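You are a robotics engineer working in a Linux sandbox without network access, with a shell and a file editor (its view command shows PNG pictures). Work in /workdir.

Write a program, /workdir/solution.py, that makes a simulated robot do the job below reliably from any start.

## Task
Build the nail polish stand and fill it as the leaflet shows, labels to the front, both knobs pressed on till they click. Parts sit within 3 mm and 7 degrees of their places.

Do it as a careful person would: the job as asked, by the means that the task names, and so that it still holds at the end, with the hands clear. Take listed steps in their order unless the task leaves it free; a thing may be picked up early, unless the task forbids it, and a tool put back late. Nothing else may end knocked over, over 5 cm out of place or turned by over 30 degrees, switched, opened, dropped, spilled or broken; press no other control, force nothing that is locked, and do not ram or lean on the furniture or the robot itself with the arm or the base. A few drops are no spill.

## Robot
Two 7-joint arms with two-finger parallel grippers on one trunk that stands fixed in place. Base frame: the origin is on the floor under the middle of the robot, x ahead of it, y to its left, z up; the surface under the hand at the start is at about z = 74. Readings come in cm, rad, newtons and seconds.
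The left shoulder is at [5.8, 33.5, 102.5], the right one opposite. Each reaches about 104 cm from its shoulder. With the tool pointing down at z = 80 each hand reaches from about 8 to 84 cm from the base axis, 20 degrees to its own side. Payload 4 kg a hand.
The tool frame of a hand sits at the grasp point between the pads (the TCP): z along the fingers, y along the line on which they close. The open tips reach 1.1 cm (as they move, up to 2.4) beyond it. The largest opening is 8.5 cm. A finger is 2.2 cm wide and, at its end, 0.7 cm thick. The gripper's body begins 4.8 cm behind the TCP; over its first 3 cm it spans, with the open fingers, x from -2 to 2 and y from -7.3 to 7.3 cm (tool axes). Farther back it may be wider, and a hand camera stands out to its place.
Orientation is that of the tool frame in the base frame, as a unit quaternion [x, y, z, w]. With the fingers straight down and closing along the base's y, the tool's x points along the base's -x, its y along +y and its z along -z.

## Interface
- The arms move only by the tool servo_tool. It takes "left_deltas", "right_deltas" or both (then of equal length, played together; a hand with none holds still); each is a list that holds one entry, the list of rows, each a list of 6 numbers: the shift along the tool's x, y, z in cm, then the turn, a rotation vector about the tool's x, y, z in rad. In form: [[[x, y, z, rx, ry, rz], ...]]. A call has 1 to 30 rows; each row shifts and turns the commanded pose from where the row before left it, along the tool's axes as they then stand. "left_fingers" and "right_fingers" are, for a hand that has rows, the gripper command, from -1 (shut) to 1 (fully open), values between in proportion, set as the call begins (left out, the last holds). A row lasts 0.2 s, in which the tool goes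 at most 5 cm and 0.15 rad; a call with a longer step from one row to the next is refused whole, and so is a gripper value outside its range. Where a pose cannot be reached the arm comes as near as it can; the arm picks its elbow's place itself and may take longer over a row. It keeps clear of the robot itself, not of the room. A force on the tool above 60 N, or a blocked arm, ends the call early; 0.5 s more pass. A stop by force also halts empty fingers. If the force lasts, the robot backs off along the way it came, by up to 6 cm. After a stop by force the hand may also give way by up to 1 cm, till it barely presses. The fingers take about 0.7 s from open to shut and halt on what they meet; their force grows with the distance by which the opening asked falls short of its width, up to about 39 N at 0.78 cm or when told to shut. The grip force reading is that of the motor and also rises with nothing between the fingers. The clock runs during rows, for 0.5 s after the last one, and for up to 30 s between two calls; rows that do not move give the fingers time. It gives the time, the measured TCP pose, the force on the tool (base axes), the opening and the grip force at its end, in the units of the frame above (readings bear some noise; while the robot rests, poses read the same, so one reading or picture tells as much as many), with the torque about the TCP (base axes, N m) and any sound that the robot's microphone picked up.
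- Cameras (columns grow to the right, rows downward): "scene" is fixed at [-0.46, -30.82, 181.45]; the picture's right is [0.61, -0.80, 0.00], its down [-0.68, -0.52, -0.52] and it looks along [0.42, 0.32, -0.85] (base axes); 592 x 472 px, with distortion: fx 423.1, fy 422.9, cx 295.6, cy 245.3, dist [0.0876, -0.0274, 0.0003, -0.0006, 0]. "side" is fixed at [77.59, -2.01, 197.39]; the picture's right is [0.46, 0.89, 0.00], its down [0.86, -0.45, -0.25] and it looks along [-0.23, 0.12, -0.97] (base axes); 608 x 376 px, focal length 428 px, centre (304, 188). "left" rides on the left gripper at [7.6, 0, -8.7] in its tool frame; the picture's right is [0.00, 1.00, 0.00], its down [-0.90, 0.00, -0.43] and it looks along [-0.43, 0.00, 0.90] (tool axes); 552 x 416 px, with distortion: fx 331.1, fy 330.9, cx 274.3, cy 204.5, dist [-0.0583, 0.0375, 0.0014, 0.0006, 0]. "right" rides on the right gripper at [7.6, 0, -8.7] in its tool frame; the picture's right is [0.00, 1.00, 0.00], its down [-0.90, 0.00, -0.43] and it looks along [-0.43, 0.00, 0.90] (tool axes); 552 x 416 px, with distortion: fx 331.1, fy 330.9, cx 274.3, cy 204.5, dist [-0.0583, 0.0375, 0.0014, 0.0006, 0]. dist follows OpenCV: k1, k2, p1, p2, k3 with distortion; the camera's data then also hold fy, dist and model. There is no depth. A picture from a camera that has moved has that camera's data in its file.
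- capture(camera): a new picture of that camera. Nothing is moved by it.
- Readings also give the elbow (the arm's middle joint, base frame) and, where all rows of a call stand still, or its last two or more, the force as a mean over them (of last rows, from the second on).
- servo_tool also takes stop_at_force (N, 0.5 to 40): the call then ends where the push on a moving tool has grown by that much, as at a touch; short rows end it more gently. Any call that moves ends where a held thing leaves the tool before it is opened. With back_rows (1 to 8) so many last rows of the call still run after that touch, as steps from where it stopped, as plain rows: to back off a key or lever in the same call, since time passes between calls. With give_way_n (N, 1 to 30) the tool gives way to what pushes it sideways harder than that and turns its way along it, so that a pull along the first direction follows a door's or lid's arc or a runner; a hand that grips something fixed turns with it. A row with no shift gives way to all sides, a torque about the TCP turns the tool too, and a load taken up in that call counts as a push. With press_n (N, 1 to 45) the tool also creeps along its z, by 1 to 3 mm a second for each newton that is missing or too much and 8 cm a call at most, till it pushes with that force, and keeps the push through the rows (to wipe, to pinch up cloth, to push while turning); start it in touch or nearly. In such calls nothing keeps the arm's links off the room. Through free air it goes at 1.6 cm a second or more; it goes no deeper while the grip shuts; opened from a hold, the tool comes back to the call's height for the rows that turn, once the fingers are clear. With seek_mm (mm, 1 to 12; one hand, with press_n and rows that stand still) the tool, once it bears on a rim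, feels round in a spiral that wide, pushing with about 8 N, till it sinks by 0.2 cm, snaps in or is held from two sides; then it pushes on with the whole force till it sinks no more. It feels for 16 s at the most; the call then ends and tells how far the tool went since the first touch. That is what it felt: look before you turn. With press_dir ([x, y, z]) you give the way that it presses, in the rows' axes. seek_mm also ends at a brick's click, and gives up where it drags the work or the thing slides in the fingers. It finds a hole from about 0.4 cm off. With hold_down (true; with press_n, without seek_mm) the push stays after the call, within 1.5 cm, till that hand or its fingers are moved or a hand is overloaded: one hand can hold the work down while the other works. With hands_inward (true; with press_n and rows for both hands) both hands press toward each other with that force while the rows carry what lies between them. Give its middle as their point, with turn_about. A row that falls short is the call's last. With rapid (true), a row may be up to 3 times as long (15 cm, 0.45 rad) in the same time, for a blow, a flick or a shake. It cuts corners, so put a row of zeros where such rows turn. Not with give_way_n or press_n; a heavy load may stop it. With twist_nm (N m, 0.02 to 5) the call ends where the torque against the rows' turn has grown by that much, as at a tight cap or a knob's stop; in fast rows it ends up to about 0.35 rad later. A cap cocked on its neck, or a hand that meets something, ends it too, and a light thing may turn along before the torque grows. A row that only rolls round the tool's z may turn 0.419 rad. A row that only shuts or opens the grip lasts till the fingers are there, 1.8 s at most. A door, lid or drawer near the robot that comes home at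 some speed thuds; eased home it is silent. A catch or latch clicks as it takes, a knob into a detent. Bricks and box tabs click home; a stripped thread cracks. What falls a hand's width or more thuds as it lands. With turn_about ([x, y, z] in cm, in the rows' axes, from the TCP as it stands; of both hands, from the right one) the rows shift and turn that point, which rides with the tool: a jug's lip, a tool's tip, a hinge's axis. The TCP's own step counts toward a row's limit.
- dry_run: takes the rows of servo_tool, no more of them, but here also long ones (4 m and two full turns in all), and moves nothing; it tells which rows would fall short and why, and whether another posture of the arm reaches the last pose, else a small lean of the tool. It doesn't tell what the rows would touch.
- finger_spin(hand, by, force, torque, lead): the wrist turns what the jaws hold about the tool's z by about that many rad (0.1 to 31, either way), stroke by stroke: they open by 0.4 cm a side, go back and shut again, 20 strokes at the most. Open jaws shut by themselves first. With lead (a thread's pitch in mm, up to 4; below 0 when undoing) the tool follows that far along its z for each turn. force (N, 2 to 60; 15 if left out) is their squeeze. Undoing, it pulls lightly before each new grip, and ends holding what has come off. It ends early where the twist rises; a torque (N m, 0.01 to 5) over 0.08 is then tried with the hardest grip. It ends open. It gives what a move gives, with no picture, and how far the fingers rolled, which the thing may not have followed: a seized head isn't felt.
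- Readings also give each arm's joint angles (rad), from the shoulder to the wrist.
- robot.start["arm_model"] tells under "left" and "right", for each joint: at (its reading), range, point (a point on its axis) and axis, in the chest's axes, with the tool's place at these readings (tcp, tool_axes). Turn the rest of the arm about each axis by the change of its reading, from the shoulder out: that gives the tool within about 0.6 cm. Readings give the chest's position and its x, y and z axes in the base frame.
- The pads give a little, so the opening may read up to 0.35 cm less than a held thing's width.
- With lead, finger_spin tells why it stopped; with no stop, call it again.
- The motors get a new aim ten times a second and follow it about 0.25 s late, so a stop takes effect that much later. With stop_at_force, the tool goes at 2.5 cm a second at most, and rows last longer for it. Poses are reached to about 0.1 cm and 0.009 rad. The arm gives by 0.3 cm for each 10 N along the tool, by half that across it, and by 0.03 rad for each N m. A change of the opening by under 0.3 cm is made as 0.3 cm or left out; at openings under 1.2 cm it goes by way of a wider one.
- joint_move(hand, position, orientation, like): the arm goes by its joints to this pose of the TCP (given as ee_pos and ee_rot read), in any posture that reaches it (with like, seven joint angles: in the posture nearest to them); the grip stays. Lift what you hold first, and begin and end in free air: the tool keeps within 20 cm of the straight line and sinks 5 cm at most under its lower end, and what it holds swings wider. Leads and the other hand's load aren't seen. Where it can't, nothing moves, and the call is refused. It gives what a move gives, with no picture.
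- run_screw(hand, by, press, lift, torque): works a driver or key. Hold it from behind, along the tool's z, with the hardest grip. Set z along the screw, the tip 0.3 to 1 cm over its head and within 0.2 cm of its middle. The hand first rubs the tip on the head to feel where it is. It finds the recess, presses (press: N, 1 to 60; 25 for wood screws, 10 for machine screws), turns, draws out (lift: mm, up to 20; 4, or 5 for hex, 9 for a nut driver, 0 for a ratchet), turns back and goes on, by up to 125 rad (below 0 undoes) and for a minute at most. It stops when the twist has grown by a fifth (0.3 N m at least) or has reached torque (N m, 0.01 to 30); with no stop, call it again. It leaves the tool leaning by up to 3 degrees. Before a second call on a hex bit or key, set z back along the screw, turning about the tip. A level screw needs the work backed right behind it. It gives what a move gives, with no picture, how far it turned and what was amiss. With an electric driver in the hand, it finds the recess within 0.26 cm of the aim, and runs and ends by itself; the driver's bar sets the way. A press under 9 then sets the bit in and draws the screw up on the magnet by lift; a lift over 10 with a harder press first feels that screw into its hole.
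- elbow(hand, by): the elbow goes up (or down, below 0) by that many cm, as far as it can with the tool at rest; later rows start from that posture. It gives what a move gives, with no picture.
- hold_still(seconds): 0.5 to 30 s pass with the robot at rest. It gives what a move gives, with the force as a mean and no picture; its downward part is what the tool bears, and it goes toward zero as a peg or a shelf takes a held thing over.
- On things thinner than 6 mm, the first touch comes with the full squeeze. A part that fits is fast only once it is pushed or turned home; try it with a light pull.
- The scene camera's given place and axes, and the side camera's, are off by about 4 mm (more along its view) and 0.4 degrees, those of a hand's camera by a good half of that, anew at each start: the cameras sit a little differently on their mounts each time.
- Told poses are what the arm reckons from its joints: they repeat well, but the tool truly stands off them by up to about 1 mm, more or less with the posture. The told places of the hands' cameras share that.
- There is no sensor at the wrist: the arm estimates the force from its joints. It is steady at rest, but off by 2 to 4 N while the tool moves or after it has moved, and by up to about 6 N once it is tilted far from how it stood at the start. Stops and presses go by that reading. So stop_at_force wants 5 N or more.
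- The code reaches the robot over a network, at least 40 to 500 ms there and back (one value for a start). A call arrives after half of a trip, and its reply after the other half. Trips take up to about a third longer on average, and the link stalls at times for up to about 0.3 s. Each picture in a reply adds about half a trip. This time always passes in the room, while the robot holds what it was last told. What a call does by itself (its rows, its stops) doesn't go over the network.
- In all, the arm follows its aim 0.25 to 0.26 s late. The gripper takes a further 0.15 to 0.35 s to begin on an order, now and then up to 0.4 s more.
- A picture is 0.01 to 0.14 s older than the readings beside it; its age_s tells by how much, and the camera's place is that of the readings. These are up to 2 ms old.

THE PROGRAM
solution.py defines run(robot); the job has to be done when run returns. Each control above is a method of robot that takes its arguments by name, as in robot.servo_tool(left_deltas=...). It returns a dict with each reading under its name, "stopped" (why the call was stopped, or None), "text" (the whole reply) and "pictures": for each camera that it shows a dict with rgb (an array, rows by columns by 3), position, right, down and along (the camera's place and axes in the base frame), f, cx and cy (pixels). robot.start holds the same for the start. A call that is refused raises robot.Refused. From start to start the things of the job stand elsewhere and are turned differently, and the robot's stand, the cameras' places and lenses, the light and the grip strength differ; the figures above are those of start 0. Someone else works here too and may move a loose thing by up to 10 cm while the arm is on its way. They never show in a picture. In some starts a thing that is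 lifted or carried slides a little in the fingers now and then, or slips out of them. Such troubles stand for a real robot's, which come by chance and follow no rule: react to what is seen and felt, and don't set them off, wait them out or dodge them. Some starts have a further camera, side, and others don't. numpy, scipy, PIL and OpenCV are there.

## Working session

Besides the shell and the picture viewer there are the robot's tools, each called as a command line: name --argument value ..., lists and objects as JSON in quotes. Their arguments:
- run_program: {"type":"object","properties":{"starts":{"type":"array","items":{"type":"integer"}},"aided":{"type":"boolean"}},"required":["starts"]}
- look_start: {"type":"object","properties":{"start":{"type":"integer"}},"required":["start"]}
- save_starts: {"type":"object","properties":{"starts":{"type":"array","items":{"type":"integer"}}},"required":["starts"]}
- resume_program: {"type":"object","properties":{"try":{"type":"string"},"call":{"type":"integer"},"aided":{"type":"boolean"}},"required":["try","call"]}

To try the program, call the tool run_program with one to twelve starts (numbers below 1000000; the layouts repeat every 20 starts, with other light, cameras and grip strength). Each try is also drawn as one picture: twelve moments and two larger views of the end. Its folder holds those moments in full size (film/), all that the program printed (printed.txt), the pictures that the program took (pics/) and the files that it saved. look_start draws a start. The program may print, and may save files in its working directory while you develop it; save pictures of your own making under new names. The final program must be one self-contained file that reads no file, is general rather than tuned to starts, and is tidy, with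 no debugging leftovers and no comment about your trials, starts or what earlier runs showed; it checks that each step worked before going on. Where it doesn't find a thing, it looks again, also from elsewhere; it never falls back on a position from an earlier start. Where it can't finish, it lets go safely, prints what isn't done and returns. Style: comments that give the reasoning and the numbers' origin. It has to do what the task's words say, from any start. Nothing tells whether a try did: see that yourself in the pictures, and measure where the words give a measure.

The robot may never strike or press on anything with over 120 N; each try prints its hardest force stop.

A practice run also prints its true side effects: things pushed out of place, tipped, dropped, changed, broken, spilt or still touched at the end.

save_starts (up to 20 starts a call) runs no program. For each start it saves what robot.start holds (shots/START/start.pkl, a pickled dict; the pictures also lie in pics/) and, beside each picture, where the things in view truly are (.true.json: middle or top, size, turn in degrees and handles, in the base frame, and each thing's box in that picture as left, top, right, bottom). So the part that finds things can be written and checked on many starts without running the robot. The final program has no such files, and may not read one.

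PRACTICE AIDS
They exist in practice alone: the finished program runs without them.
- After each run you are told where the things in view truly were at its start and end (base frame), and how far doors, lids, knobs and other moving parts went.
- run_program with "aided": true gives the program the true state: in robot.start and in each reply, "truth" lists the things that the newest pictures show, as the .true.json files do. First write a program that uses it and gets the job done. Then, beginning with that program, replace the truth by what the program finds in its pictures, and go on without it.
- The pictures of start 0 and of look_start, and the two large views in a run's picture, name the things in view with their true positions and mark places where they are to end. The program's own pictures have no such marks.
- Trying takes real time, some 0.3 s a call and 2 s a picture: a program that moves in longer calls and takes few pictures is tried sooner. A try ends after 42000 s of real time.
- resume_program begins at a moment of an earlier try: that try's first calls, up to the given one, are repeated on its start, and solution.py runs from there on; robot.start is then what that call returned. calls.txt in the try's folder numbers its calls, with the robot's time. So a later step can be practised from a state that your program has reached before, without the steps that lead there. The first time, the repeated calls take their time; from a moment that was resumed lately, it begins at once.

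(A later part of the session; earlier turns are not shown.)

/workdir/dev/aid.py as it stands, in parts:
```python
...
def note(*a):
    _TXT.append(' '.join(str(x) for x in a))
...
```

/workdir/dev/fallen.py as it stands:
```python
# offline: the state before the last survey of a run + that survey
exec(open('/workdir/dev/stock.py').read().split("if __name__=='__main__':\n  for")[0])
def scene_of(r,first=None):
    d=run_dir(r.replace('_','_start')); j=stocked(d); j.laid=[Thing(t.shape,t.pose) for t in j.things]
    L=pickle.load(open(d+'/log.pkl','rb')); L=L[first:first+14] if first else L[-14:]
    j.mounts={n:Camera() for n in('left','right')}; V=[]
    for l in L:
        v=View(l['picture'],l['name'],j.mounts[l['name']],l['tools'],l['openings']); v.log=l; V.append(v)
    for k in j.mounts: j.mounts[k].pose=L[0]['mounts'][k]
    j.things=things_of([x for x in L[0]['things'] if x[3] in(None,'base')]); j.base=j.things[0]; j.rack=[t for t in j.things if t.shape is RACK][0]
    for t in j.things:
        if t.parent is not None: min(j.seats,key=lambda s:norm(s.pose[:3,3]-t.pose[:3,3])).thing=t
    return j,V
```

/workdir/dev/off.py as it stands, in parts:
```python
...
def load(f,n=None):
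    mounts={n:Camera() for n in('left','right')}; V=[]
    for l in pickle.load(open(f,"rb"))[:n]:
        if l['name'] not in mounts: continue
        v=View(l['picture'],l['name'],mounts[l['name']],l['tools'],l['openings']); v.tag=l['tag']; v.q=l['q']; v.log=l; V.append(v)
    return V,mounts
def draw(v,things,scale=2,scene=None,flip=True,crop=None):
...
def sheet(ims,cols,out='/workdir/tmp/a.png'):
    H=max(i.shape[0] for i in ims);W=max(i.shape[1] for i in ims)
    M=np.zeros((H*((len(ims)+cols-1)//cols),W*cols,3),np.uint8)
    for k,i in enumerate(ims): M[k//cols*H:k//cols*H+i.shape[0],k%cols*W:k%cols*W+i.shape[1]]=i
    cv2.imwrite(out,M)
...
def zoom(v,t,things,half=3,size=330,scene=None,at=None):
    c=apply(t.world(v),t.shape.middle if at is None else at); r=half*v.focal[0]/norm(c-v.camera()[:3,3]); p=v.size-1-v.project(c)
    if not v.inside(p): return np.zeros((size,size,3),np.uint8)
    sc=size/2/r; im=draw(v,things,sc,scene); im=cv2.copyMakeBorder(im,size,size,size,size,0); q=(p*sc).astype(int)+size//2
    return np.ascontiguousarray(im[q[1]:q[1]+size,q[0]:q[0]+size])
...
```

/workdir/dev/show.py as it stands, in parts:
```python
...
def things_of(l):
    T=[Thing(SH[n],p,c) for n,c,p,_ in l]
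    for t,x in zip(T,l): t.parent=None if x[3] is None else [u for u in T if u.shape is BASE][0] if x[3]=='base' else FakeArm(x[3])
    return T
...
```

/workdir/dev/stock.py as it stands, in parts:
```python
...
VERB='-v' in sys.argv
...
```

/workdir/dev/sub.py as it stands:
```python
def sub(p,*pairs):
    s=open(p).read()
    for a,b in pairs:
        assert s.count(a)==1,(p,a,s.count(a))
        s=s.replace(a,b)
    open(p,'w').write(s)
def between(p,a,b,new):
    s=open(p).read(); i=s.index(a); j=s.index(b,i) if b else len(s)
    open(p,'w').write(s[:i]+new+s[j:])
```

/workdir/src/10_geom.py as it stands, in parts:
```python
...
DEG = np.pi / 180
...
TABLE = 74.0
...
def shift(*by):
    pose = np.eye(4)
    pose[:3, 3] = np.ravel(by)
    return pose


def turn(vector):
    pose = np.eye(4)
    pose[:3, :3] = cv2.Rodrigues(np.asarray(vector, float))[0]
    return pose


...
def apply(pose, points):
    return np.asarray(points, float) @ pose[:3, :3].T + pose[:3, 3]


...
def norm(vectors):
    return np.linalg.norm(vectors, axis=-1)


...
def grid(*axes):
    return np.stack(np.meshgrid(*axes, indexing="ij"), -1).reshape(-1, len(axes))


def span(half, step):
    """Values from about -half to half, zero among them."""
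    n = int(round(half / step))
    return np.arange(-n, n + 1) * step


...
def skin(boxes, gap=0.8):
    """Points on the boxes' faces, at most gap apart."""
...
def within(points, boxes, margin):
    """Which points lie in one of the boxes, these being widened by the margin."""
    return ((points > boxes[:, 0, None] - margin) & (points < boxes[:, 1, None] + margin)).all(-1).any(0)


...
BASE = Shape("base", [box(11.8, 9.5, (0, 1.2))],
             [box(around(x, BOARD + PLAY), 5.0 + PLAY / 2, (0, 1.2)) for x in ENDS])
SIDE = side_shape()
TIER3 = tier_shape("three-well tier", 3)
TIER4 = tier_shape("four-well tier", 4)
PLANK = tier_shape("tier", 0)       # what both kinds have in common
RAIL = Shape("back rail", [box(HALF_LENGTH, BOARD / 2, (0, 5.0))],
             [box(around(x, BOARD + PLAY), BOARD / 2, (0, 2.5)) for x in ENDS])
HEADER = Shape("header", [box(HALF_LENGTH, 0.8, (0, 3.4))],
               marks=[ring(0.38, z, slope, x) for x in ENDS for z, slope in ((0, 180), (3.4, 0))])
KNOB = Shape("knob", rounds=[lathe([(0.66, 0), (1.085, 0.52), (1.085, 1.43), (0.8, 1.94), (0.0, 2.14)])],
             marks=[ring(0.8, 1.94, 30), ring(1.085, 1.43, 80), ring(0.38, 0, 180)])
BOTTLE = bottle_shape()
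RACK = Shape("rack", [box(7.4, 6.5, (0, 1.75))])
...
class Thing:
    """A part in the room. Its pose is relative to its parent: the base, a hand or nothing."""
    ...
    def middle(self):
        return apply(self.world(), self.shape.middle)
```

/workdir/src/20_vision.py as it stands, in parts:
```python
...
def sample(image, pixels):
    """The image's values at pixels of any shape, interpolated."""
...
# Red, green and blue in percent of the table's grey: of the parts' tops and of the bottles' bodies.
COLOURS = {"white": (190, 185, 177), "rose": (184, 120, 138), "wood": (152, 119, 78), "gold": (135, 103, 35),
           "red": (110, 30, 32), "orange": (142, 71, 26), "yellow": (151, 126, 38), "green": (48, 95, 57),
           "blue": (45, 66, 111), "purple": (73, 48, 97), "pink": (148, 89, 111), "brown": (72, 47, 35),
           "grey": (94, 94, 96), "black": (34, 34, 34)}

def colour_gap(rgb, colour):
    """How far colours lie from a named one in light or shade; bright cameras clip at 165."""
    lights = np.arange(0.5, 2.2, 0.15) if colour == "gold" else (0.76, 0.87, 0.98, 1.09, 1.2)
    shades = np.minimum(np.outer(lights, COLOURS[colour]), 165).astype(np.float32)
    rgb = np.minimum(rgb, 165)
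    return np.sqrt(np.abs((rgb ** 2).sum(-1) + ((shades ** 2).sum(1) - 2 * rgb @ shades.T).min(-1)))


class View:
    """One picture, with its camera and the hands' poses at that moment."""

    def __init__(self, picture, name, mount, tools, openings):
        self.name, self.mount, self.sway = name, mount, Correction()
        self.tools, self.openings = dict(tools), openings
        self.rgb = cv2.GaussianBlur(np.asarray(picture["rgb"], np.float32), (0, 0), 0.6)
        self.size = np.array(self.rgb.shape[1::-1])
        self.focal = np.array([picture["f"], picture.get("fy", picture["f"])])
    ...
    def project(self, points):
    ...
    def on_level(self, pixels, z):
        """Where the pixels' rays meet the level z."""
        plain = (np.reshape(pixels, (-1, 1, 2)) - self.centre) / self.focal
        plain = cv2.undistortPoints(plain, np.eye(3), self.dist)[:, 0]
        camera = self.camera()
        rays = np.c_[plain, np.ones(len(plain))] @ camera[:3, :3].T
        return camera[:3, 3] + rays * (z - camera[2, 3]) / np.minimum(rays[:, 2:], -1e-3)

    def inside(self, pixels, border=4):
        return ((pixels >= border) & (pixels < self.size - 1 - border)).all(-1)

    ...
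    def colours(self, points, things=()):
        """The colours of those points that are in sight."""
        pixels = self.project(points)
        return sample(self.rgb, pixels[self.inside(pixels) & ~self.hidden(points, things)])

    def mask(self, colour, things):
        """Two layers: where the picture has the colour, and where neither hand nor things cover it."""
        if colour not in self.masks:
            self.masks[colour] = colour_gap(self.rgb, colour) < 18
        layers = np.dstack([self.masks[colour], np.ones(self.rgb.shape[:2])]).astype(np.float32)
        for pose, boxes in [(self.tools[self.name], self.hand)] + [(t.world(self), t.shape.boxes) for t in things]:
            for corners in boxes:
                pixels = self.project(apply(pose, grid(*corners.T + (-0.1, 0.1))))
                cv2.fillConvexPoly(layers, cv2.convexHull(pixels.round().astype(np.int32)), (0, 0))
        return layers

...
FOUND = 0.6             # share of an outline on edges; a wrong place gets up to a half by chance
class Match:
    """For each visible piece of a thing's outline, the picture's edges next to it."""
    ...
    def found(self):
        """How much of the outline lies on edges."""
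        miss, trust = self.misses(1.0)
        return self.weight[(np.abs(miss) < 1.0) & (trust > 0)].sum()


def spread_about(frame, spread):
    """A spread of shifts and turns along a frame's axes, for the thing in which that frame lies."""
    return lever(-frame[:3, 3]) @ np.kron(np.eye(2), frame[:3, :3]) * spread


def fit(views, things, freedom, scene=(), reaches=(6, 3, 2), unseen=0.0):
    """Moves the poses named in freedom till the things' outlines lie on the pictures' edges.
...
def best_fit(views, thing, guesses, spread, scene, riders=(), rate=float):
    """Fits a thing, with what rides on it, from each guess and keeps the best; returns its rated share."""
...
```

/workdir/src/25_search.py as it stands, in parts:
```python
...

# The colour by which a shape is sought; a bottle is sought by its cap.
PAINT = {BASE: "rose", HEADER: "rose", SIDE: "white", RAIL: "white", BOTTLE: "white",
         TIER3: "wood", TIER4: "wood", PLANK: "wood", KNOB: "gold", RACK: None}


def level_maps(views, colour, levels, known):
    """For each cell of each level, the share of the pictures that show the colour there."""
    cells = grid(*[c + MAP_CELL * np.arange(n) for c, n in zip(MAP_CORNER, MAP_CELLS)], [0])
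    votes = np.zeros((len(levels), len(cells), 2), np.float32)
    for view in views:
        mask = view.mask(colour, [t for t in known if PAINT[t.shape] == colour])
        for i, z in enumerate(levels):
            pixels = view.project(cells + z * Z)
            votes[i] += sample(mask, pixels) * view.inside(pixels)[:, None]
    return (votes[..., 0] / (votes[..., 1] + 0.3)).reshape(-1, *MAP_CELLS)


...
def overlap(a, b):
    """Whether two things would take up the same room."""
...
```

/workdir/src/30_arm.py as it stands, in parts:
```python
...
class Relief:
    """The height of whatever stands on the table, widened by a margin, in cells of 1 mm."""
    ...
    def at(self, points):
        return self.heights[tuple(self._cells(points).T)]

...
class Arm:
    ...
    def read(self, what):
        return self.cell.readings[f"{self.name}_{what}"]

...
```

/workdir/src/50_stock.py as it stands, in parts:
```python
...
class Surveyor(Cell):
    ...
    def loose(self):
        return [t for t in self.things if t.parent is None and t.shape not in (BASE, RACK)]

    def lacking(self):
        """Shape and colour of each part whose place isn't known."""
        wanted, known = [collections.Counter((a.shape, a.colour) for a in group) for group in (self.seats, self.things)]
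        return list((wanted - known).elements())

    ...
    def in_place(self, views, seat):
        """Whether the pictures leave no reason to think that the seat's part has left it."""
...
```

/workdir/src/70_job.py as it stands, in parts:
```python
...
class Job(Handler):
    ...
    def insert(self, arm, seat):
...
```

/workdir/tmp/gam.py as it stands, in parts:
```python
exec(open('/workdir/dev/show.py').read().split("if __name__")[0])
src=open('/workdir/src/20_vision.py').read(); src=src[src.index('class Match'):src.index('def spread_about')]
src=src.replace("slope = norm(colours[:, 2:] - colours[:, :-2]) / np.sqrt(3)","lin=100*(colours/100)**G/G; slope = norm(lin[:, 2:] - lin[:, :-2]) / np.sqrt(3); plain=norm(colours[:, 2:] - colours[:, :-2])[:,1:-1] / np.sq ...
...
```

View /workdir/tmp/a.png

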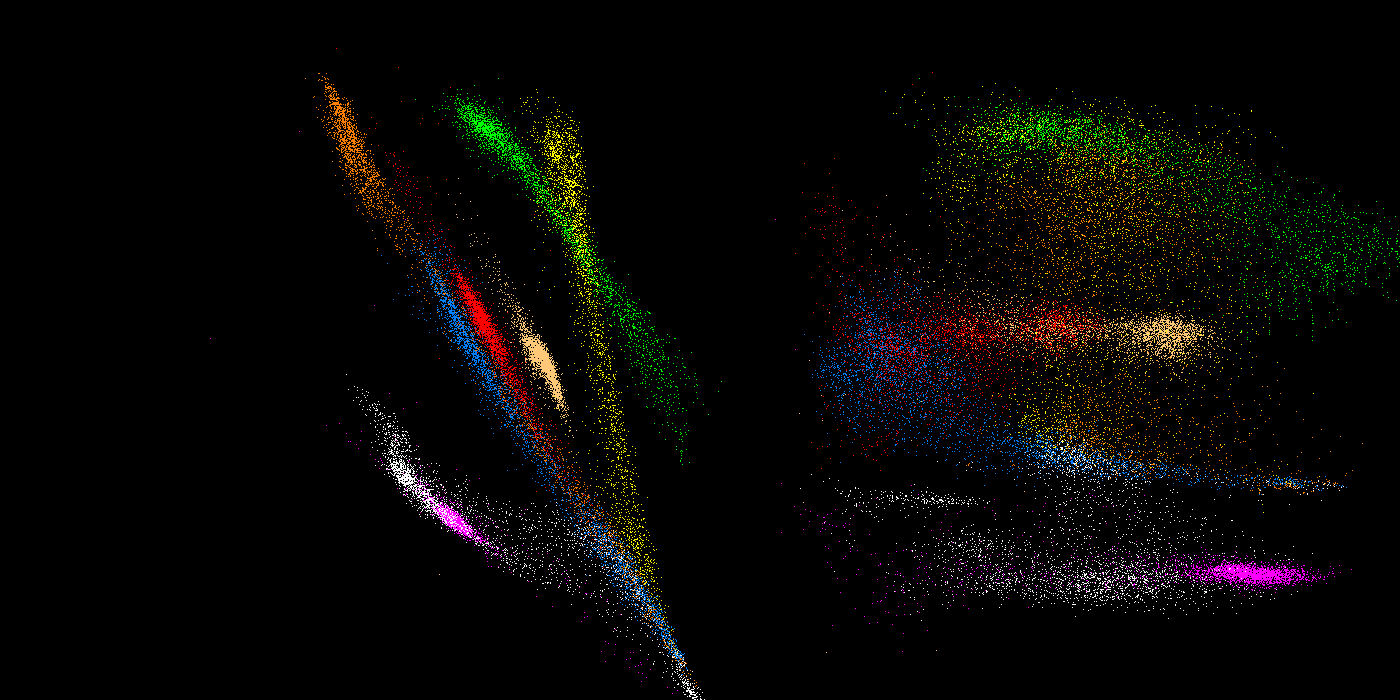

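```bash
cd /workdir && cat > src/35_fallen.py <<'E'


# ---------------------------------------------------------------- searching for what has fallen

VOXEL, ROOM_CORNER, ROOM_CELLS = 0.5, np.array([18, -66, TABLE]), (130, 264, 50)


def floor_map(view, relief):
    """The height at which each pixel's ray meets the relief."""
    columns, rows = [np.arange(1, n, 3) for n in view.size]
    pixels = grid(rows, columns)[:, ::-1]
    rays = np.linspace(view.on_level(pixels, TABLE), view.on_level(pixels, TABLE + 24), 48).reshape(-1, 3)
    heights = np.where(relief.at(rays) > rays[:, 2], rays[:, 2], TABLE).reshape(48, len(rows), -1).max(0)
    return cv2.resize(heights.astype(np.float32), view.size, interpolation=cv2.INTER_NEAREST)


def votes(views, colour, known, cards):
    """For each voxel, how well the pictures agree on a colour there that nothing known accounts for."""
    voxels = ROOM_CORNER + VOXEL * grid(*map(np.arange, ROOM_CELLS))
    relief, tents = Relief(cards, known, 0.0), Relief(cards, [], 0.3)
    open_air = voxels[:, 2] > relief.at(voxels)
    points = voxels[open_air].astype(np.float32)
    yes, seen = np.zeros((2, len(points)))
    for view in views:
        mask = view.mask(colour, known) * (floor_map(view, tents) <= TABLE)[..., None]
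        pixels = view.project(points)
        shown, free, floor = sample(np.dstack([mask, floor_map(view, relief)]), pixels).T * view.inside(pixels)
        yes += shown
        seen += np.where(points[:, 2] > floor, free, shown)
    volume = np.zeros(len(voxels))
    volume[open_air] = yes / (seen + 1.5)
    return volume.reshape(ROOM_CELLS)


def probes(shape, colour):
    """Points just under a part's surface, from its middle, by their colour."""
    if shape is BOTTLE:
        return {"white": grid([0], [0], np.linspace(0.6, 3.5, 6)), colour: grid((-0.9, 0.9), (-0.9, 0.9), (-3.4, -0.6))}
    if shape is KNOB:
        return {"gold": 0.6 * np.vstack([np.eye(3), -np.eye(3)])}
    points = skin(np.sort(shape.flat_boxes + [[0.4], [-0.4]], axis=1), 1.5)
    return {PAINT[shape]: points[np.linspace(0, len(points) - 1, 60).astype(int)] - shape.middle}


def swarm(shape, points, volumes):
    """Random poses climb toward those that put the points on their colours. Returns (score, pose), best first."""
    rng, count = np.random.default_rng(0), 4000
    colour = next(iter(points))
    odds = volumes[colour].ravel() ** 10 + 1e-20
    seeds = np.c_[np.unravel_index(rng.choice(len(odds), count, p=odds / odds.sum()), ROOM_CELLS)]
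    turns = Rotation.from_quat(rng.normal(size=(count, 4)))
    places = ROOM_CORNER + VOXEL * seeds - turns.apply(rng.choice(points[colour], count))
    turns, scores = turns.as_matrix(), np.zeros(count)
    # A turn about each axis is to move the corners about as far as a shift does.
    arms = np.sqrt(shape.radius ** 2 - (shape.high - shape.middle) ** 2)
    for step in np.geomspace(0.25 * shape.radius, 0.2, 150):
        shifts, swings = step * rng.random((2, len(places), 1)) * rng.normal(size=(2, len(places), 3))
        new_places, new_turns = places + shifts, turns @ Rotation.from_rotvec(swings / arms).as_matrix()
        new = 0
        for colour, local in points.items():
            cells = (local @ new_turns.transpose(0, 2, 1) + new_places[:, None] - ROOM_CORNER) / VOXEL
            new = new + ndimage.map_coordinates(volumes[colour], cells.T, order=1).mean(0) / len(points)
        better = new > scores
        places[better], turns[better], scores[better] = new_places[better], new_turns[better], new[better]
        keep = np.argsort(-scores)[:int(0.985 * len(scores))]
        places, turns, scores = places[keep], turns[keep], scores[keep]
    return [(s, shift(p) @ linalg.block_diag(t, 1) @ shift(-shape.middle)) for s, p, t in zip(scores, places, turns)]


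def look_alikes(shape):
    """Turns about a part's middle that its colours can't tell apart."""
    if shape is BOTTLE:
        turns = np.outer((0, 30, 60), Z * DEG)
    elif shape in (SIDE, KNOB):
        turns = np.zeros((1, 3))
    else:
        turns = np.outer((0, np.pi), X)
    return [shift(shape.middle) @ turn(t) @ shift(-shape.middle) for t in turns]


def anyhow(shape, along=0.5):
    """The spread of the pose of a thing that may lie in any way."""
    return spread_about(shift(shape.middle), np.r_[[along] * 3, along / np.sqrt(shape.radius ** 2 - (shape.high - shape.middle) ** 2)])


def nearest_views(views, thing):
    showing = [v for v in views if v.inside(v.project(thing.middle()))]
    return sorted(showing, key=lambda v: norm(v.told[:3, 3] - thing.middle()))[:6]


def evidence(views, thing, known):
    """How much more of the thing's outline lies on edges than would by chance."""
    return sum(m.found() - FOUND * m.weight.sum() for m in (Match(v, thing, known, 2) for v in views) if len(m.points))


def find_anyhow(views, shape, colour, known, cards):
    """The likeliest sighting of a part in whatever pose, or None."""
    points = probes(shape, colour)
    tried, rated = [], []
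    for score, pose in swarm(shape, points, {c: votes(views, c, known, cards) for c in points}):
        where = apply(pose @ shift(shape.middle), next(iter(points.values())))
        if len(tried) < 6 and all(norm(where[:, None] - other).min(1).max() > 1.2 for other in tried):
            tried.append(where)
            thing = Thing(shape, pose, colour)
            near = nearest_views(views, thing)
            if len(near) > 1:
                weight = best_fit(near, thing, [pose @ t for t in look_alikes(shape)], anyhow(shape), known,
                                  rate=lambda _: evidence(near, thing, known))
                share = fit(near, [thing], {}, known, (2,))
                note('   ', thing, round(score, 2), round(weight), round(share, 2), thing.middle(), thing.pose[2, :3], round(norm(thing.middle() - apply(pose, shape.middle)), 1))
                if share > FOUND and not any(overlap(thing, t) for t in known):
                    rated.append((share + score, thing))
    return max(rated, key=lambda r: r[0])[1] if rated else None
E
python3 - <<'E'
import sys; sys.path.insert(0,'/workdir/dev')
from sub import *
sub('/workdir/src/20_vision.py',('''    lights = np.arange(0.5, 2.2, 0.15) if colour == "gold" else (0.76, 0.87, 0.98, 1.09, 1.2)
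    shades = np.minimum(np.outer(lights, COLOURS[colour]), 165).astype(np.float32)
''','''    shades = np.minimum(np.outer((0.76, 0.87, 0.98, 1.09, 1.2), COLOURS[colour]), 165).astype(np.float32)
'''),(' "gold": (135, 103, 35),',''),
('''    def mask(self, colour, things):
        """Two layers: where the picture has the colour, and where neither hand nor things cover it."""
        if colour not in self.masks:
            self.masks[colour] = colour_gap(self.rgb, colour) < 18
''','''    def mask(self, colour, known):
        """Two layers: where the picture has the colour, and where neither the hand nor a like thing is."""
        if colour not in self.masks:
            self.masks[colour] = has_colour(self.rgb, colour)
        things = [t for t in known if PAINT[t.shape] == colour or t.shape is BOTTLE]
'''),
('''class View:''','''def has_colour(rgb, colour):
    if colour == "gold":    # it gleams, so only its hue counts: 0.42 to 0.55, against 0.27 for wood
        return (rgb[..., 1] - rgb[..., 2] > 0.38 * rgb[..., 0]) & (rgb[..., 0] > np.maximum(rgb[..., 1], 50) - 5)
    return colour_gap(rgb, colour) < 18


class View:'''),
('''

def colour_gap(''','''
# The colour by which a shape is sought; a bottle is sought by its cap.
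PAINT = {BASE: "rose", HEADER: "rose", SIDE: "white", RAIL: "white", BOTTLE: "white",
         TIER3: "wood", TIER4: "wood", PLANK: "wood", RACK: "wood", KNOB: "gold"}


def colour_gap('''))
sub('/workdir/src/25_search.py',('''# The colour by which a shape is sought; a bottle is sought by its cap.
PAINT = {BASE: "rose", HEADER: "rose", SIDE: "white", RAIL: "white", BOTTLE: "white",
         TIER3: "wood", TIER4: "wood", PLANK: "wood", KNOB: "gold", RACK: None}

''',''),("view.mask(colour, [t for t in known if PAINT[t.shape] == colour])","view.mask(colour, known)"))
E
cat > tmp/t3.py <<'E'
exec(open('/workdir/dev/fallen.py').read())
ims=[]
for a in [x for x in sys.argv[1:] if x[0]!='-']:
    r,*f=a.split(':'); j,V=scene_of(r,*map(int,f))
    for t in j.loose():
        if fit(V,[t],{},j.things,(2,))<.65: j.things.remove(t)
    for s in j.seats:
        if s.thing and not j.in_place(V,s): j.things.remove(s.thing); s.thing=None
    for shape,colour in sorted(j.lacking(),key=lambda l:(-l[0].radius,l[1] in('grey','black'))):
        t0=time.time(); t=find_anyhow(V,shape,colour,j.things,j.cards)
        print(r,shape.name,colour,t and (t.middle().round(1),t.pose[2,:3].round(2),round(fit(nearest_views(V,t),[t],{},j.things,(2,)),2)),round(time.time()-t0),flush=True)
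        if t: j.things.append(t); ims.append(zoom(nearest_views(V,t)[0],t,j.things,shape.radius*1.3+1,260))
    pickle.dump([(t.shape.name,t.colour,t.pose,t.parent and 'base') for t in j.things],open(f'tmp/fallen_{r}.pkl','wb'))
sheet(ims,6,f'tmp/a.png')
E
python3 tmp/t3.py 018_56 018_78 | sed 's/array//g; s/np.float64//g; s/  */ /g'
```

```text
018_56 header None (([ 50.900, 21.900, 74.800]), ([-0.000, 1.000, 0.000]), (0.96)) 13
018_56 bottle blue (([ 57.100, 8.400, 85.600]), ([-0.000, 0.000, 1.000]), (0.96)) 21
018_56 bottle purple (([ 48.000, 14.300, 80.100]), ([-1.000, -0.020, -0.000]), (0.92)) 21
018_56 bottle pink (([33.700, -9.800, 75.300]), ([-1.000, -0.020, 0.000]), (0.95)) 16
018_56 bottle red (([ 40.200, -13.300, 75.300]), ([-0.030, 1.000, 0.000]), (0.9)) 18
018_56 bottle orange (([ 50.100, -35.400, 75.400]), ([ 0.010, -1.000, 0.000]), (0.92)) 21
018_56 bottle yellow (([ 40.900, 6.400, 75.600]), ([ 0.970, 0.010, -0.250]), (0.94)) 15
018_56 bottle grey None 14
018_56 bottle black (([42.300, -3.100, 75.300]), ([-0.000, 1.000, 0.020]), (0.96)) 15
018_56 knob None None 6
018_56 knob None None 5
018_78 side None None 10
018_78 side None None 10
018_78 back rail None (([ 49.200, 4.200, 75.700]), ([ 0.000, -1.000, -0.000]), (0.98)) 12
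018_78 three-well tier None (([ 41.600, -26.800, 74.700]), ([-0.000, -0.010, 1.000]), (0.99)) 13
018_78 three-well tier None (([ 49.000, -39.700, 74.700]), ([-0.000, -0.030, 1.000]), (0.99)) 13
018_78 four-well tier None (([ 56.500, -14.600, 75.400]), ([ 0.060, -0.010, 1.000]), (0.98)) 18
018_78 header None None 13
018_78 knob None None 9
018_78 knob None None 8
```

View /workdir/tmp/a.png

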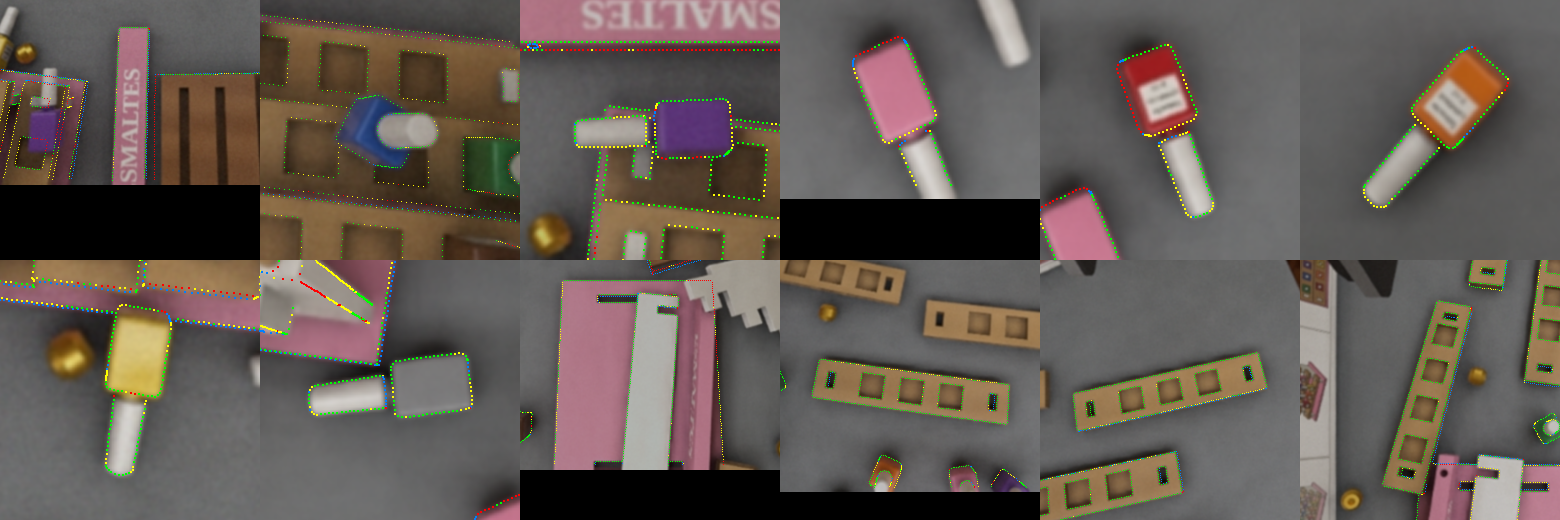

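```bash
cd /workdir && cat > tmp/t4.py <<'E'
exec(open('/workdir/dev/fallen.py').read())
r='018_78'
j,V=scene_of(r); j.things=things_of(pickle.load(open(f'tmp/fallen_{r}.pkl','rb'))); VERB=True
for s in (SIDE,KNOB): find_anyhow(V,s,None,j.things,j.cards)
ims=[]
for c in ('white','gold'):
    S=votes(V,c,j.things,j.cards)
    ims.append(cv2.resize(cv2.applyColorMap((S.max(-1)*255).astype(np.uint8),cv2.COLORMAP_JET)[::-1,::-1],None,fx=2,fy=2,interpolation=0))
ims.append(cv2.resize(cv2.applyColorMap(((j.cards-74)*9).astype(np.uint8),cv2.COLORMAP_JET)[::-1,::-1],None,fx=1,fy=1,interpolation=0))
p=probes(SIDE,None); sw=swarm(SIDE,p,{'white':votes(V,'white',j.things,j.cards)})
for i in (1,2,3): ims.append(draw(V[i],[Thing(SIDE,sw[0][1])],1))
sheet(ims,3)
E
python3 tmp/t4.py
```

```text
    side 0.68 -207 0.16 [ 64.184  14.106  85.152] [ 0.491  0.258  0.832] 0.5
    side 0.67 -136 0.19 [ 63.301  16.262  84.784] [ 0.171  0.288  0.942] 1.0
    side 0.67 -152 0.17 [ 63.647  11.882  85.523] [ 0.427  0.336  0.839] 0.6
    side 0.67 -131 0.15 [ 63.012  13.352  85.722] [ 0.261  0.227  0.938] 0.1
    side 0.67 -162 0.18 [ 63.094  16.820  85.698] [-0.018  0.215  0.976] 0.3
    side 0.67 -155 0.15 [ 63.400  17.095  85.293] [ 0.066  0.321  0.945] 0.6
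    knob 0.86 -6 0.53 [ 50.988 -16.413  75.108] [ 0.634  0.540  0.554] 0.1
```

View /workdir/tmp/a.png

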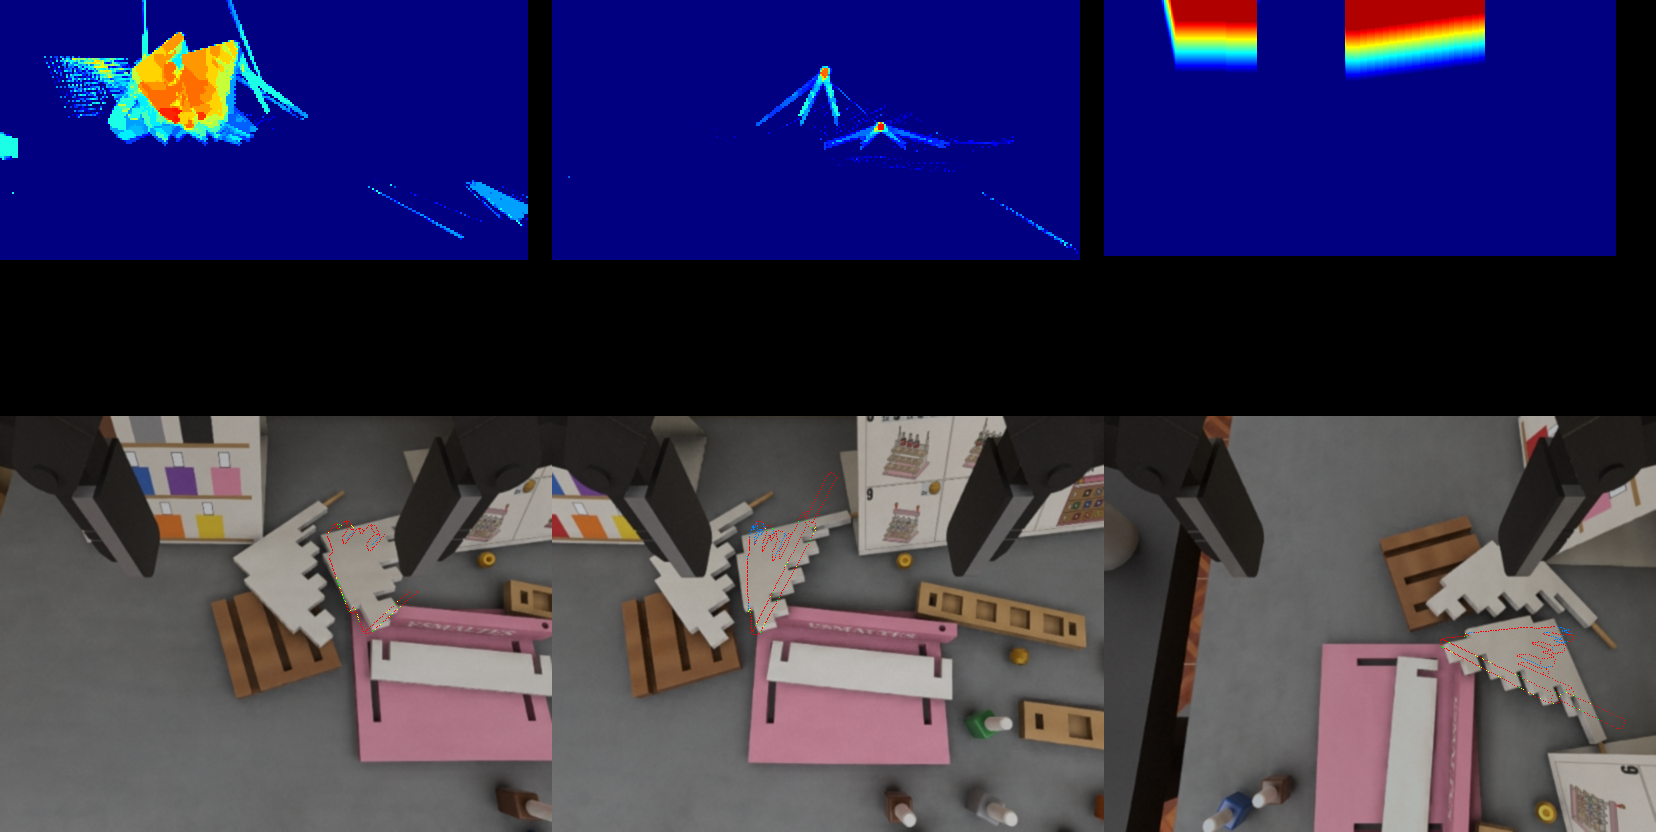

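```bash
cd /workdir && python3 - <<'E'
import sys; sys.path.insert(0,'/workdir/dev')
from sub import *
p='/workdir/src/35_fallen.py'
between(p,'def probes','def nearest_views','''def probes(shape, colour):
    """By colour, points from a part's middle with weights: above 0 inside it, below 0 round a board's rim."""
    if shape is BOTTLE:
        return {"white": grid([0], [0], np.linspace(0.6, 3.5, 8), [1 / 16]),
                colour: grid((-0.9, 0.9), (-0.9, 0.9), (-3.4, -0.6), [1 / 16])}
    if shape is KNOB:
        return {"gold": grid(*[(-0.35, 0.35)] * 3, [1 / 8])}
    half = shape.high - shape.middle
    points = grid(*[span(h + 1.5, 0.5) if h > half.min() else [0] for h in half])
    inside, near, far = [within(points + shape.middle, shape.flat_boxes, margin) for margin in (-0.1, 0.5, 1.5)]
    rng = np.random.default_rng(0)
    return {PAINT[shape]: np.vstack([np.c_[rng.choice(points[part], 50, replace=False), np.full(50, weight / 50)]
                                     for part, weight in ((inside, 1), (far & ~near, -0.7))])}


def levers(shape):
    """How far a part's corners lie from each of its axes."""
    return np.sqrt(shape.radius ** 2 - (shape.high - shape.middle) ** 2)


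def swarm(shape, points, volumes):
    """Random poses climb toward those that put the points on their colours. Returns (score, pose), best first."""
    rng, count = np.random.default_rng(0), 4000
    colour = PAINT[shape]
    odds = volumes[colour].ravel() ** 10 + 1e-20
    seeds = np.c_[np.unravel_index(rng.choice(len(odds), count, p=odds / odds.sum()), ROOM_CELLS)]
    turns = (Rotation.from_rotvec(np.outer(rng.uniform(0, 2 * np.pi, count), Z))
             * Rotation.from_rotvec(rng.normal(0, 0.2, (count, 3))) * Rotation.create_group("O")[rng.integers(24, size=count)])
    places = ROOM_CORNER + VOXEL * seeds - turns.apply(rng.choice(points[colour][:8, :3], count))
    turns, scores = turns.as_matrix(), np.full(count, -1.0)
    for step in np.geomspace(0.25 * shape.radius, 0.2, 200):
        shifts, swings = step * rng.random((2, len(places), 1)) ** 2 * rng.normal(size=(2, len(places), 3))
        new_places, new_turns = places + shifts, turns @ Rotation.from_rotvec(swings / levers(shape)).as_matrix()
        new = 0
        for colour, local in points.items():
            cells = (local[:, :3] @ new_turns.transpose(0, 2, 1) + new_places[:, None] - ROOM_CORNER) / VOXEL
            new = new + local[:, 3] @ ndimage.map_coordinates(volumes[colour], cells.T, order=1)
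        better = new > scores
        places[better], turns[better], scores[better] = new_places[better], new_turns[better], new[better]
        keep = np.argsort(-scores)[:int(0.985 * len(scores))]
        places, turns, scores = places[keep], turns[keep], scores[keep]
    return [(s, shift(p) @ linalg.block_diag(t, 1) @ shift(-shape.middle)) for s, p, t in zip(scores, places, turns)]


def look_alikes(shape):
    """Turns about a part's middle that its colours can't tell apart."""
    if shape is BOTTLE:
        turns = np.outer((0, 30, 60), Z * DEG)
    elif shape is KNOB:
        turns = [apply(turn(a * DEG * Z), tilt * DEG * X) for tilt in range(0, 181, 45)
                 for a in range(0, 360, 60 if tilt % 180 else 360)]
    else:
        turns = np.outer((0, np.pi), X)
    return [shift(shape.middle) @ turn(t) @ shift(-shape.middle) for t in turns]


def anyhow(shape, along=0.5):
    """The spread of the pose of a thing that may lie in any way."""
    return spread_about(shift(shape.middle), along / np.r_[1, 1, 1, levers(shape)])


''')
sub(p,("        where = apply(pose @ shift(shape.middle), next(iter(points.values())))\n","        where = apply(pose, shape.skin[::5])\n"),
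 ("min(1).max() > 1.2","min(1).max() > 2"))
E
python3 tmp/t3.py 018_78 018_75 | sed 's/array//g; s/np.float64//g; s/  */ /g'
```

```text
018_78 side None None 21
018_78 side None None 21
018_78 back rail None (([ 49.200, 4.200, 75.700]), ([-0.000, 1.000, -0.020]), (0.98)) 20
018_78 three-well tier None (([ 49.000, -39.700, 74.700]), ([ 0.000, 0.030, 1.000]), (0.99)) 20
018_78 three-well tier None (([ 41.600, -26.800, 74.700]), ([-0.000, -0.010, 1.000]), (0.99)) 26
018_78 four-well tier None (([ 56.500, -14.600, 75.400]), ([-0.060, 0.010, 1.000]), (0.98)) 26
018_78 header None None 20
018_78 knob None (([ 51.100, -16.400, 74.900]), ([ 0.610, -0.780, -0.140]), (0.74)) 12
018_78 knob None (([64.600, -2.300, 75.300]), ([ 0.960, 0.170, -0.200]), (0.66)) 11
018_75 side None (([ 48.300, 9.500, 77.600]), ([-0.980, 0.210, 0.060]), (0.84)) 13
018_75 side None None 13
018_75 three-well tier None (([ 40.400, 3.500, 76.700]), ([-0.030, 0.210, 0.980]), (0.98)) 15
018_75 three-well tier None (([ 49.600, 1.400, 77.900]), ([ 0.180, -0.020, 0.980]), (0.95)) 15
018_75 four-well tier None (([ 53.500, -14.800, 77.400]), ([ 0.250, -0.020, 0.970]), (0.93)) 11
018_75 header None None 11
018_75 knob None None 9
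018_75 knob None None 8
```

View /workdir/tmp/a.png

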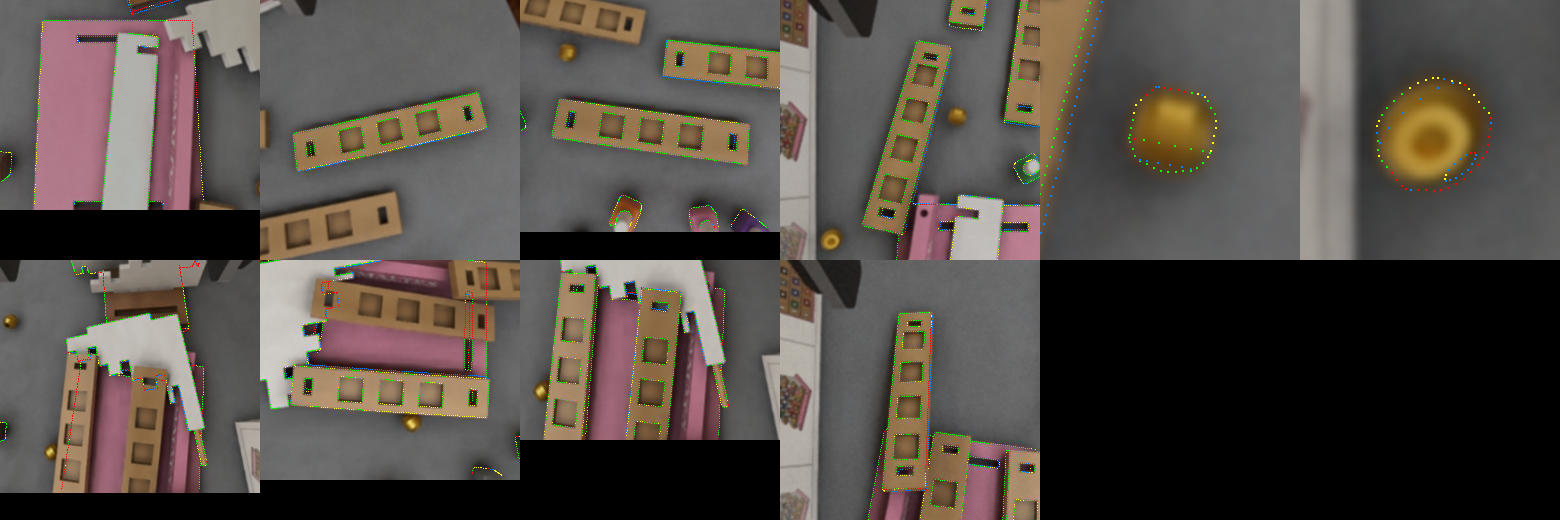

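```bash
cd /workdir && cat > tmp/t4.py <<'E'
exec(open('/workdir/dev/fallen.py').read())
ims=[]
for r,cs in (('018_78',[(63.7,9.3,77.3),(64.3,20.3,76.1)]),('018_75',[(50.7,28.4,85.2)])):
    j,V=scene_of(r); j.things=things_of(pickle.load(open(f'tmp/fallen_{r}.pkl','rb'))); VERB=True
    find_anyhow(V,SIDE,None,j.things,j.cards)
    S=votes(V,'white',j.things,j.cards); P=probes(SIDE,None)['white']
    def sc(p): return P[:,3]@ndimage.map_coordinates(S,((apply(p,P[:,:3]+SIDE.middle)-ROOM_CORNER)/VOXEL).T,order=1)
    for c in cs:
        G=[shift(c)@linalg.block_diag(m,1)@shift(-SIDE.middle) for m in Rotation.random(30000,random_state=0).as_matrix()]
        G=sorted(G,key=sc)[-8:]; t=Thing(SIDE,G[-1]); n=nearest_views(V,t)
        print(c,sc(G[-1]),best_fit(n,t,G,anyhow(SIDE),j.things),sc(t.pose),t.middle(),len(n))
        for v in n[:3]:
            ims.append(zoom(v,t,[t],16,300)); v.rgb=np.dstack([v.mask('white',j.things)*255,(floor_map(v,Relief(j.cards,[],.3))>TABLE)*255]).astype(np.float32); ims.append(zoom(v,t,[],16,300))
        j,V=scene_of(r); j.things=things_of(pickle.load(open(f'tmp/fallen_{r}.pkl','rb')))
sheet(ims,6)
E
python3 tmp/t4.py
```

```text
    side 0.7 124 0.87 [ 63.501   9.270  77.360] [-0.940 -0.342 -0.002] 0.7
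    side 0.68 125 0.86 [ 63.495   9.268  77.342] [-0.940 -0.341 -0.005] 0.9
    side 0.68 186 0.95 [ 64.136  20.182  76.081] [-0.987 -0.143 -0.067] 0.6
    side 0.66 186 0.95 [ 64.137  20.184  76.076] [-0.987 -0.143 -0.067] 0.4
    side 0.64 186 0.95 [ 64.136  20.181  76.085] [-0.987 -0.143 -0.066] 2.1
    side 0.63 185 0.95 [ 64.137  20.184  76.076] [-0.987 -0.143 -0.068] 1.4
(63.7, 9.3, 77.3) 0.6345462623495034 0.8723317891523351 0.6806477547966155 [ 63.499   9.269  77.371] 5
(64.3, 20.3, 76.1) 0.6668613691821912 0.95376944362766 0.6599208374686514 [ 64.137  20.183  76.078] 5
    side 0.45 -123 0.43 [ 50.148  28.472  87.256] [ 0.238  0.050  0.970] 0.5
    side 0.42 -240 0.24 [ 47.902  29.078  87.263] [ 0.306  0.375  0.875] 0.2
    side 0.41 -145 0.4 [ 50.604  28.728  87.252] [ 0.255 -0.016  0.967] 0.5
    side 0.41 -33 0.28 [ 53.993  26.158  73.809] [-0.207 -0.370  0.906] 0.2
    side 0.41 -31 0.27 [ 52.939  28.457  72.179] [ 0.211 -0.295  0.932] 0.2
    side 0.39 -19 0.35 [ 53.958  27.706  72.460] [-0.002 -0.291  0.957] 0.4
(50.7, 28.4, 85.2) 0.26641524216036894 0.914126021956432 0.28533618647486075 [ 50.633  28.511  85.363] 6
```

View /workdir/tmp/a.png

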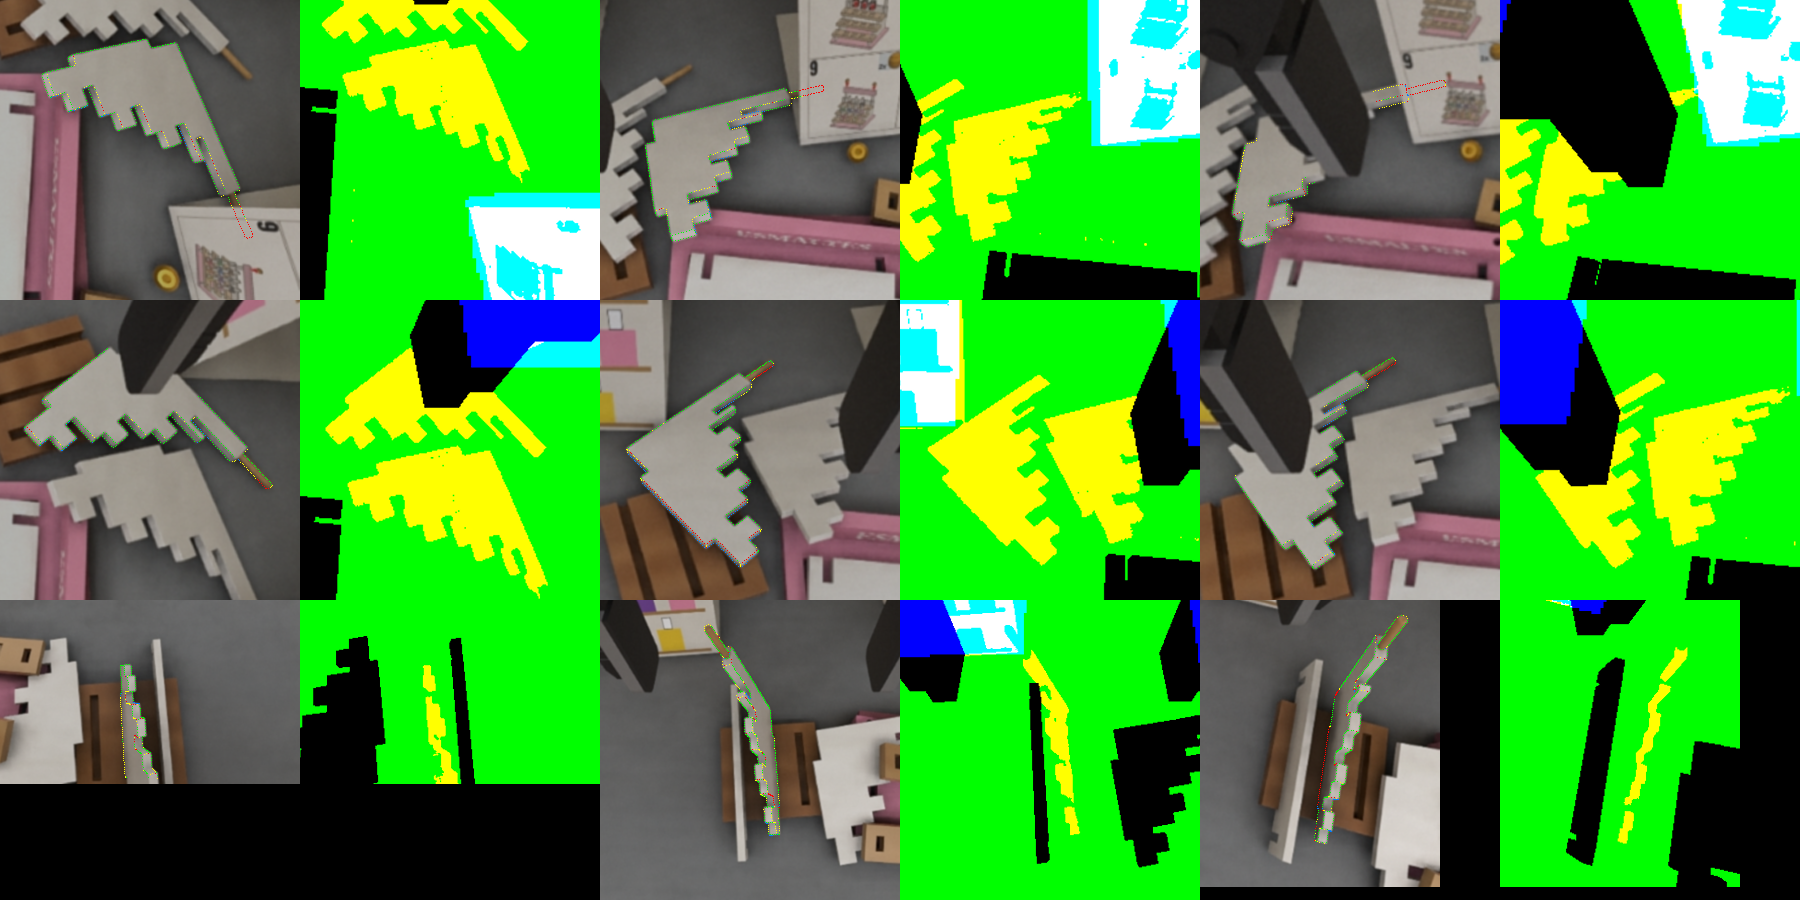

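```bash
cd /workdir && python3 - <<'E'
import sys; sys.path.insert(0,'/workdir/dev')
from sub import *
p='/workdir/src/35_fallen.py'
sub(p,('''    inside, near, far = [within(points + shape.middle, shape.flat_boxes, margin) for margin in (-0.1, 0.5, 1.5)]
    rng = np.random.default_rng(0)
    return {PAINT[shape]: np.vstack([np.c_[rng.choice(points[part], 50, replace=False), np.full(50, weight / 50)]
                                     for part, weight in ((inside, 1), (far & ~near, -0.7))])}
''','''    inside = within(points + shape.middle, shape.flat_boxes, 1e-6)
    apart, rng = norm(points[inside, None] - points[~inside]), np.random.default_rng(0)
    on, off = points[inside][np.abs(apart.min(1) - 1.0) < 0.45], points[~inside][np.abs(apart.min(0) - 1.3) < 0.45]
    return {PAINT[shape]: np.c_[np.vstack([rng.choice(on, 50), rng.choice(off, 50)]), np.repeat((1, -0.7), 50) / 50]}
'''))
sub('/workdir/tmp/t4.py',("        for v in n[:3]:","        for v in n[:0]:"),("sheet(ims,6)",""))
E
python3 tmp/t4.py; tail -3 runs/018_start{56,68,75,78}/calls.txt | cut -c1-100
```

```text
    side 0.73 186 0.95 [ 64.136  20.182  76.081] [-0.987 -0.143 -0.067] 0.7
    side 0.65 123 0.87 [ 63.501   9.270  77.360] [-0.940 -0.342 -0.002] 0.7
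    side 0.61 -119 0.35 [ 64.630  20.853  76.829] [-0.943 -0.332  0.011] 0.8
    side 0.61 -63 0.45 [ 63.295   9.206  78.391] [-0.941 -0.330  0.079] 0.6
    side 0.58 -95 0.41 [ 64.274  20.417  77.162] [-0.985 -0.140  0.101] 1.3
    side 0.58 -124 0.18 [ 63.879  19.030  82.663] [ 0.172 -0.979  0.114] 0.5
(63.7, 9.3, 77.3) 0.5873746705668322 0.8723317891523351 0.6696021242119707 [ 63.499   9.269  77.371] 5
(64.3, 20.3, 76.1) 0.7140605332304715 0.9538576865234164 0.7037753926778585 [ 64.137  20.183  76.079] 5
    side 0.54 195 0.91 [ 50.633  28.512  85.363] [ 0.249 -0.004  0.968] 0.8
    side 0.45 -85 0.46 [ 50.151  28.920  86.004] [ 0.285  0.088  0.955] 0.8
    side 0.45 -235 0.26 [ 50.491  29.774  85.936] [ 0.545  0.118  0.830] 0.6
    side 0.44 -180 0.25 [ 51.026  27.451  85.632] [ 0.125 -0.085  0.988] 1.0
    side 0.43 -219 0.11 [ 51.670  26.319  82.614] [-0.456  0.794  0.402] 0.3
    side 0.43 -178 0.24 [ 52.040  27.001  84.705] [ 0.012 -0.215  0.977] 0.4
(50.7, 28.4, 85.2) 0.3667305530143745 0.9152436046941284 0.4595557498944822 [ 50.633  28.511  85.363] 6tail: option used in invalid context -- 3
```

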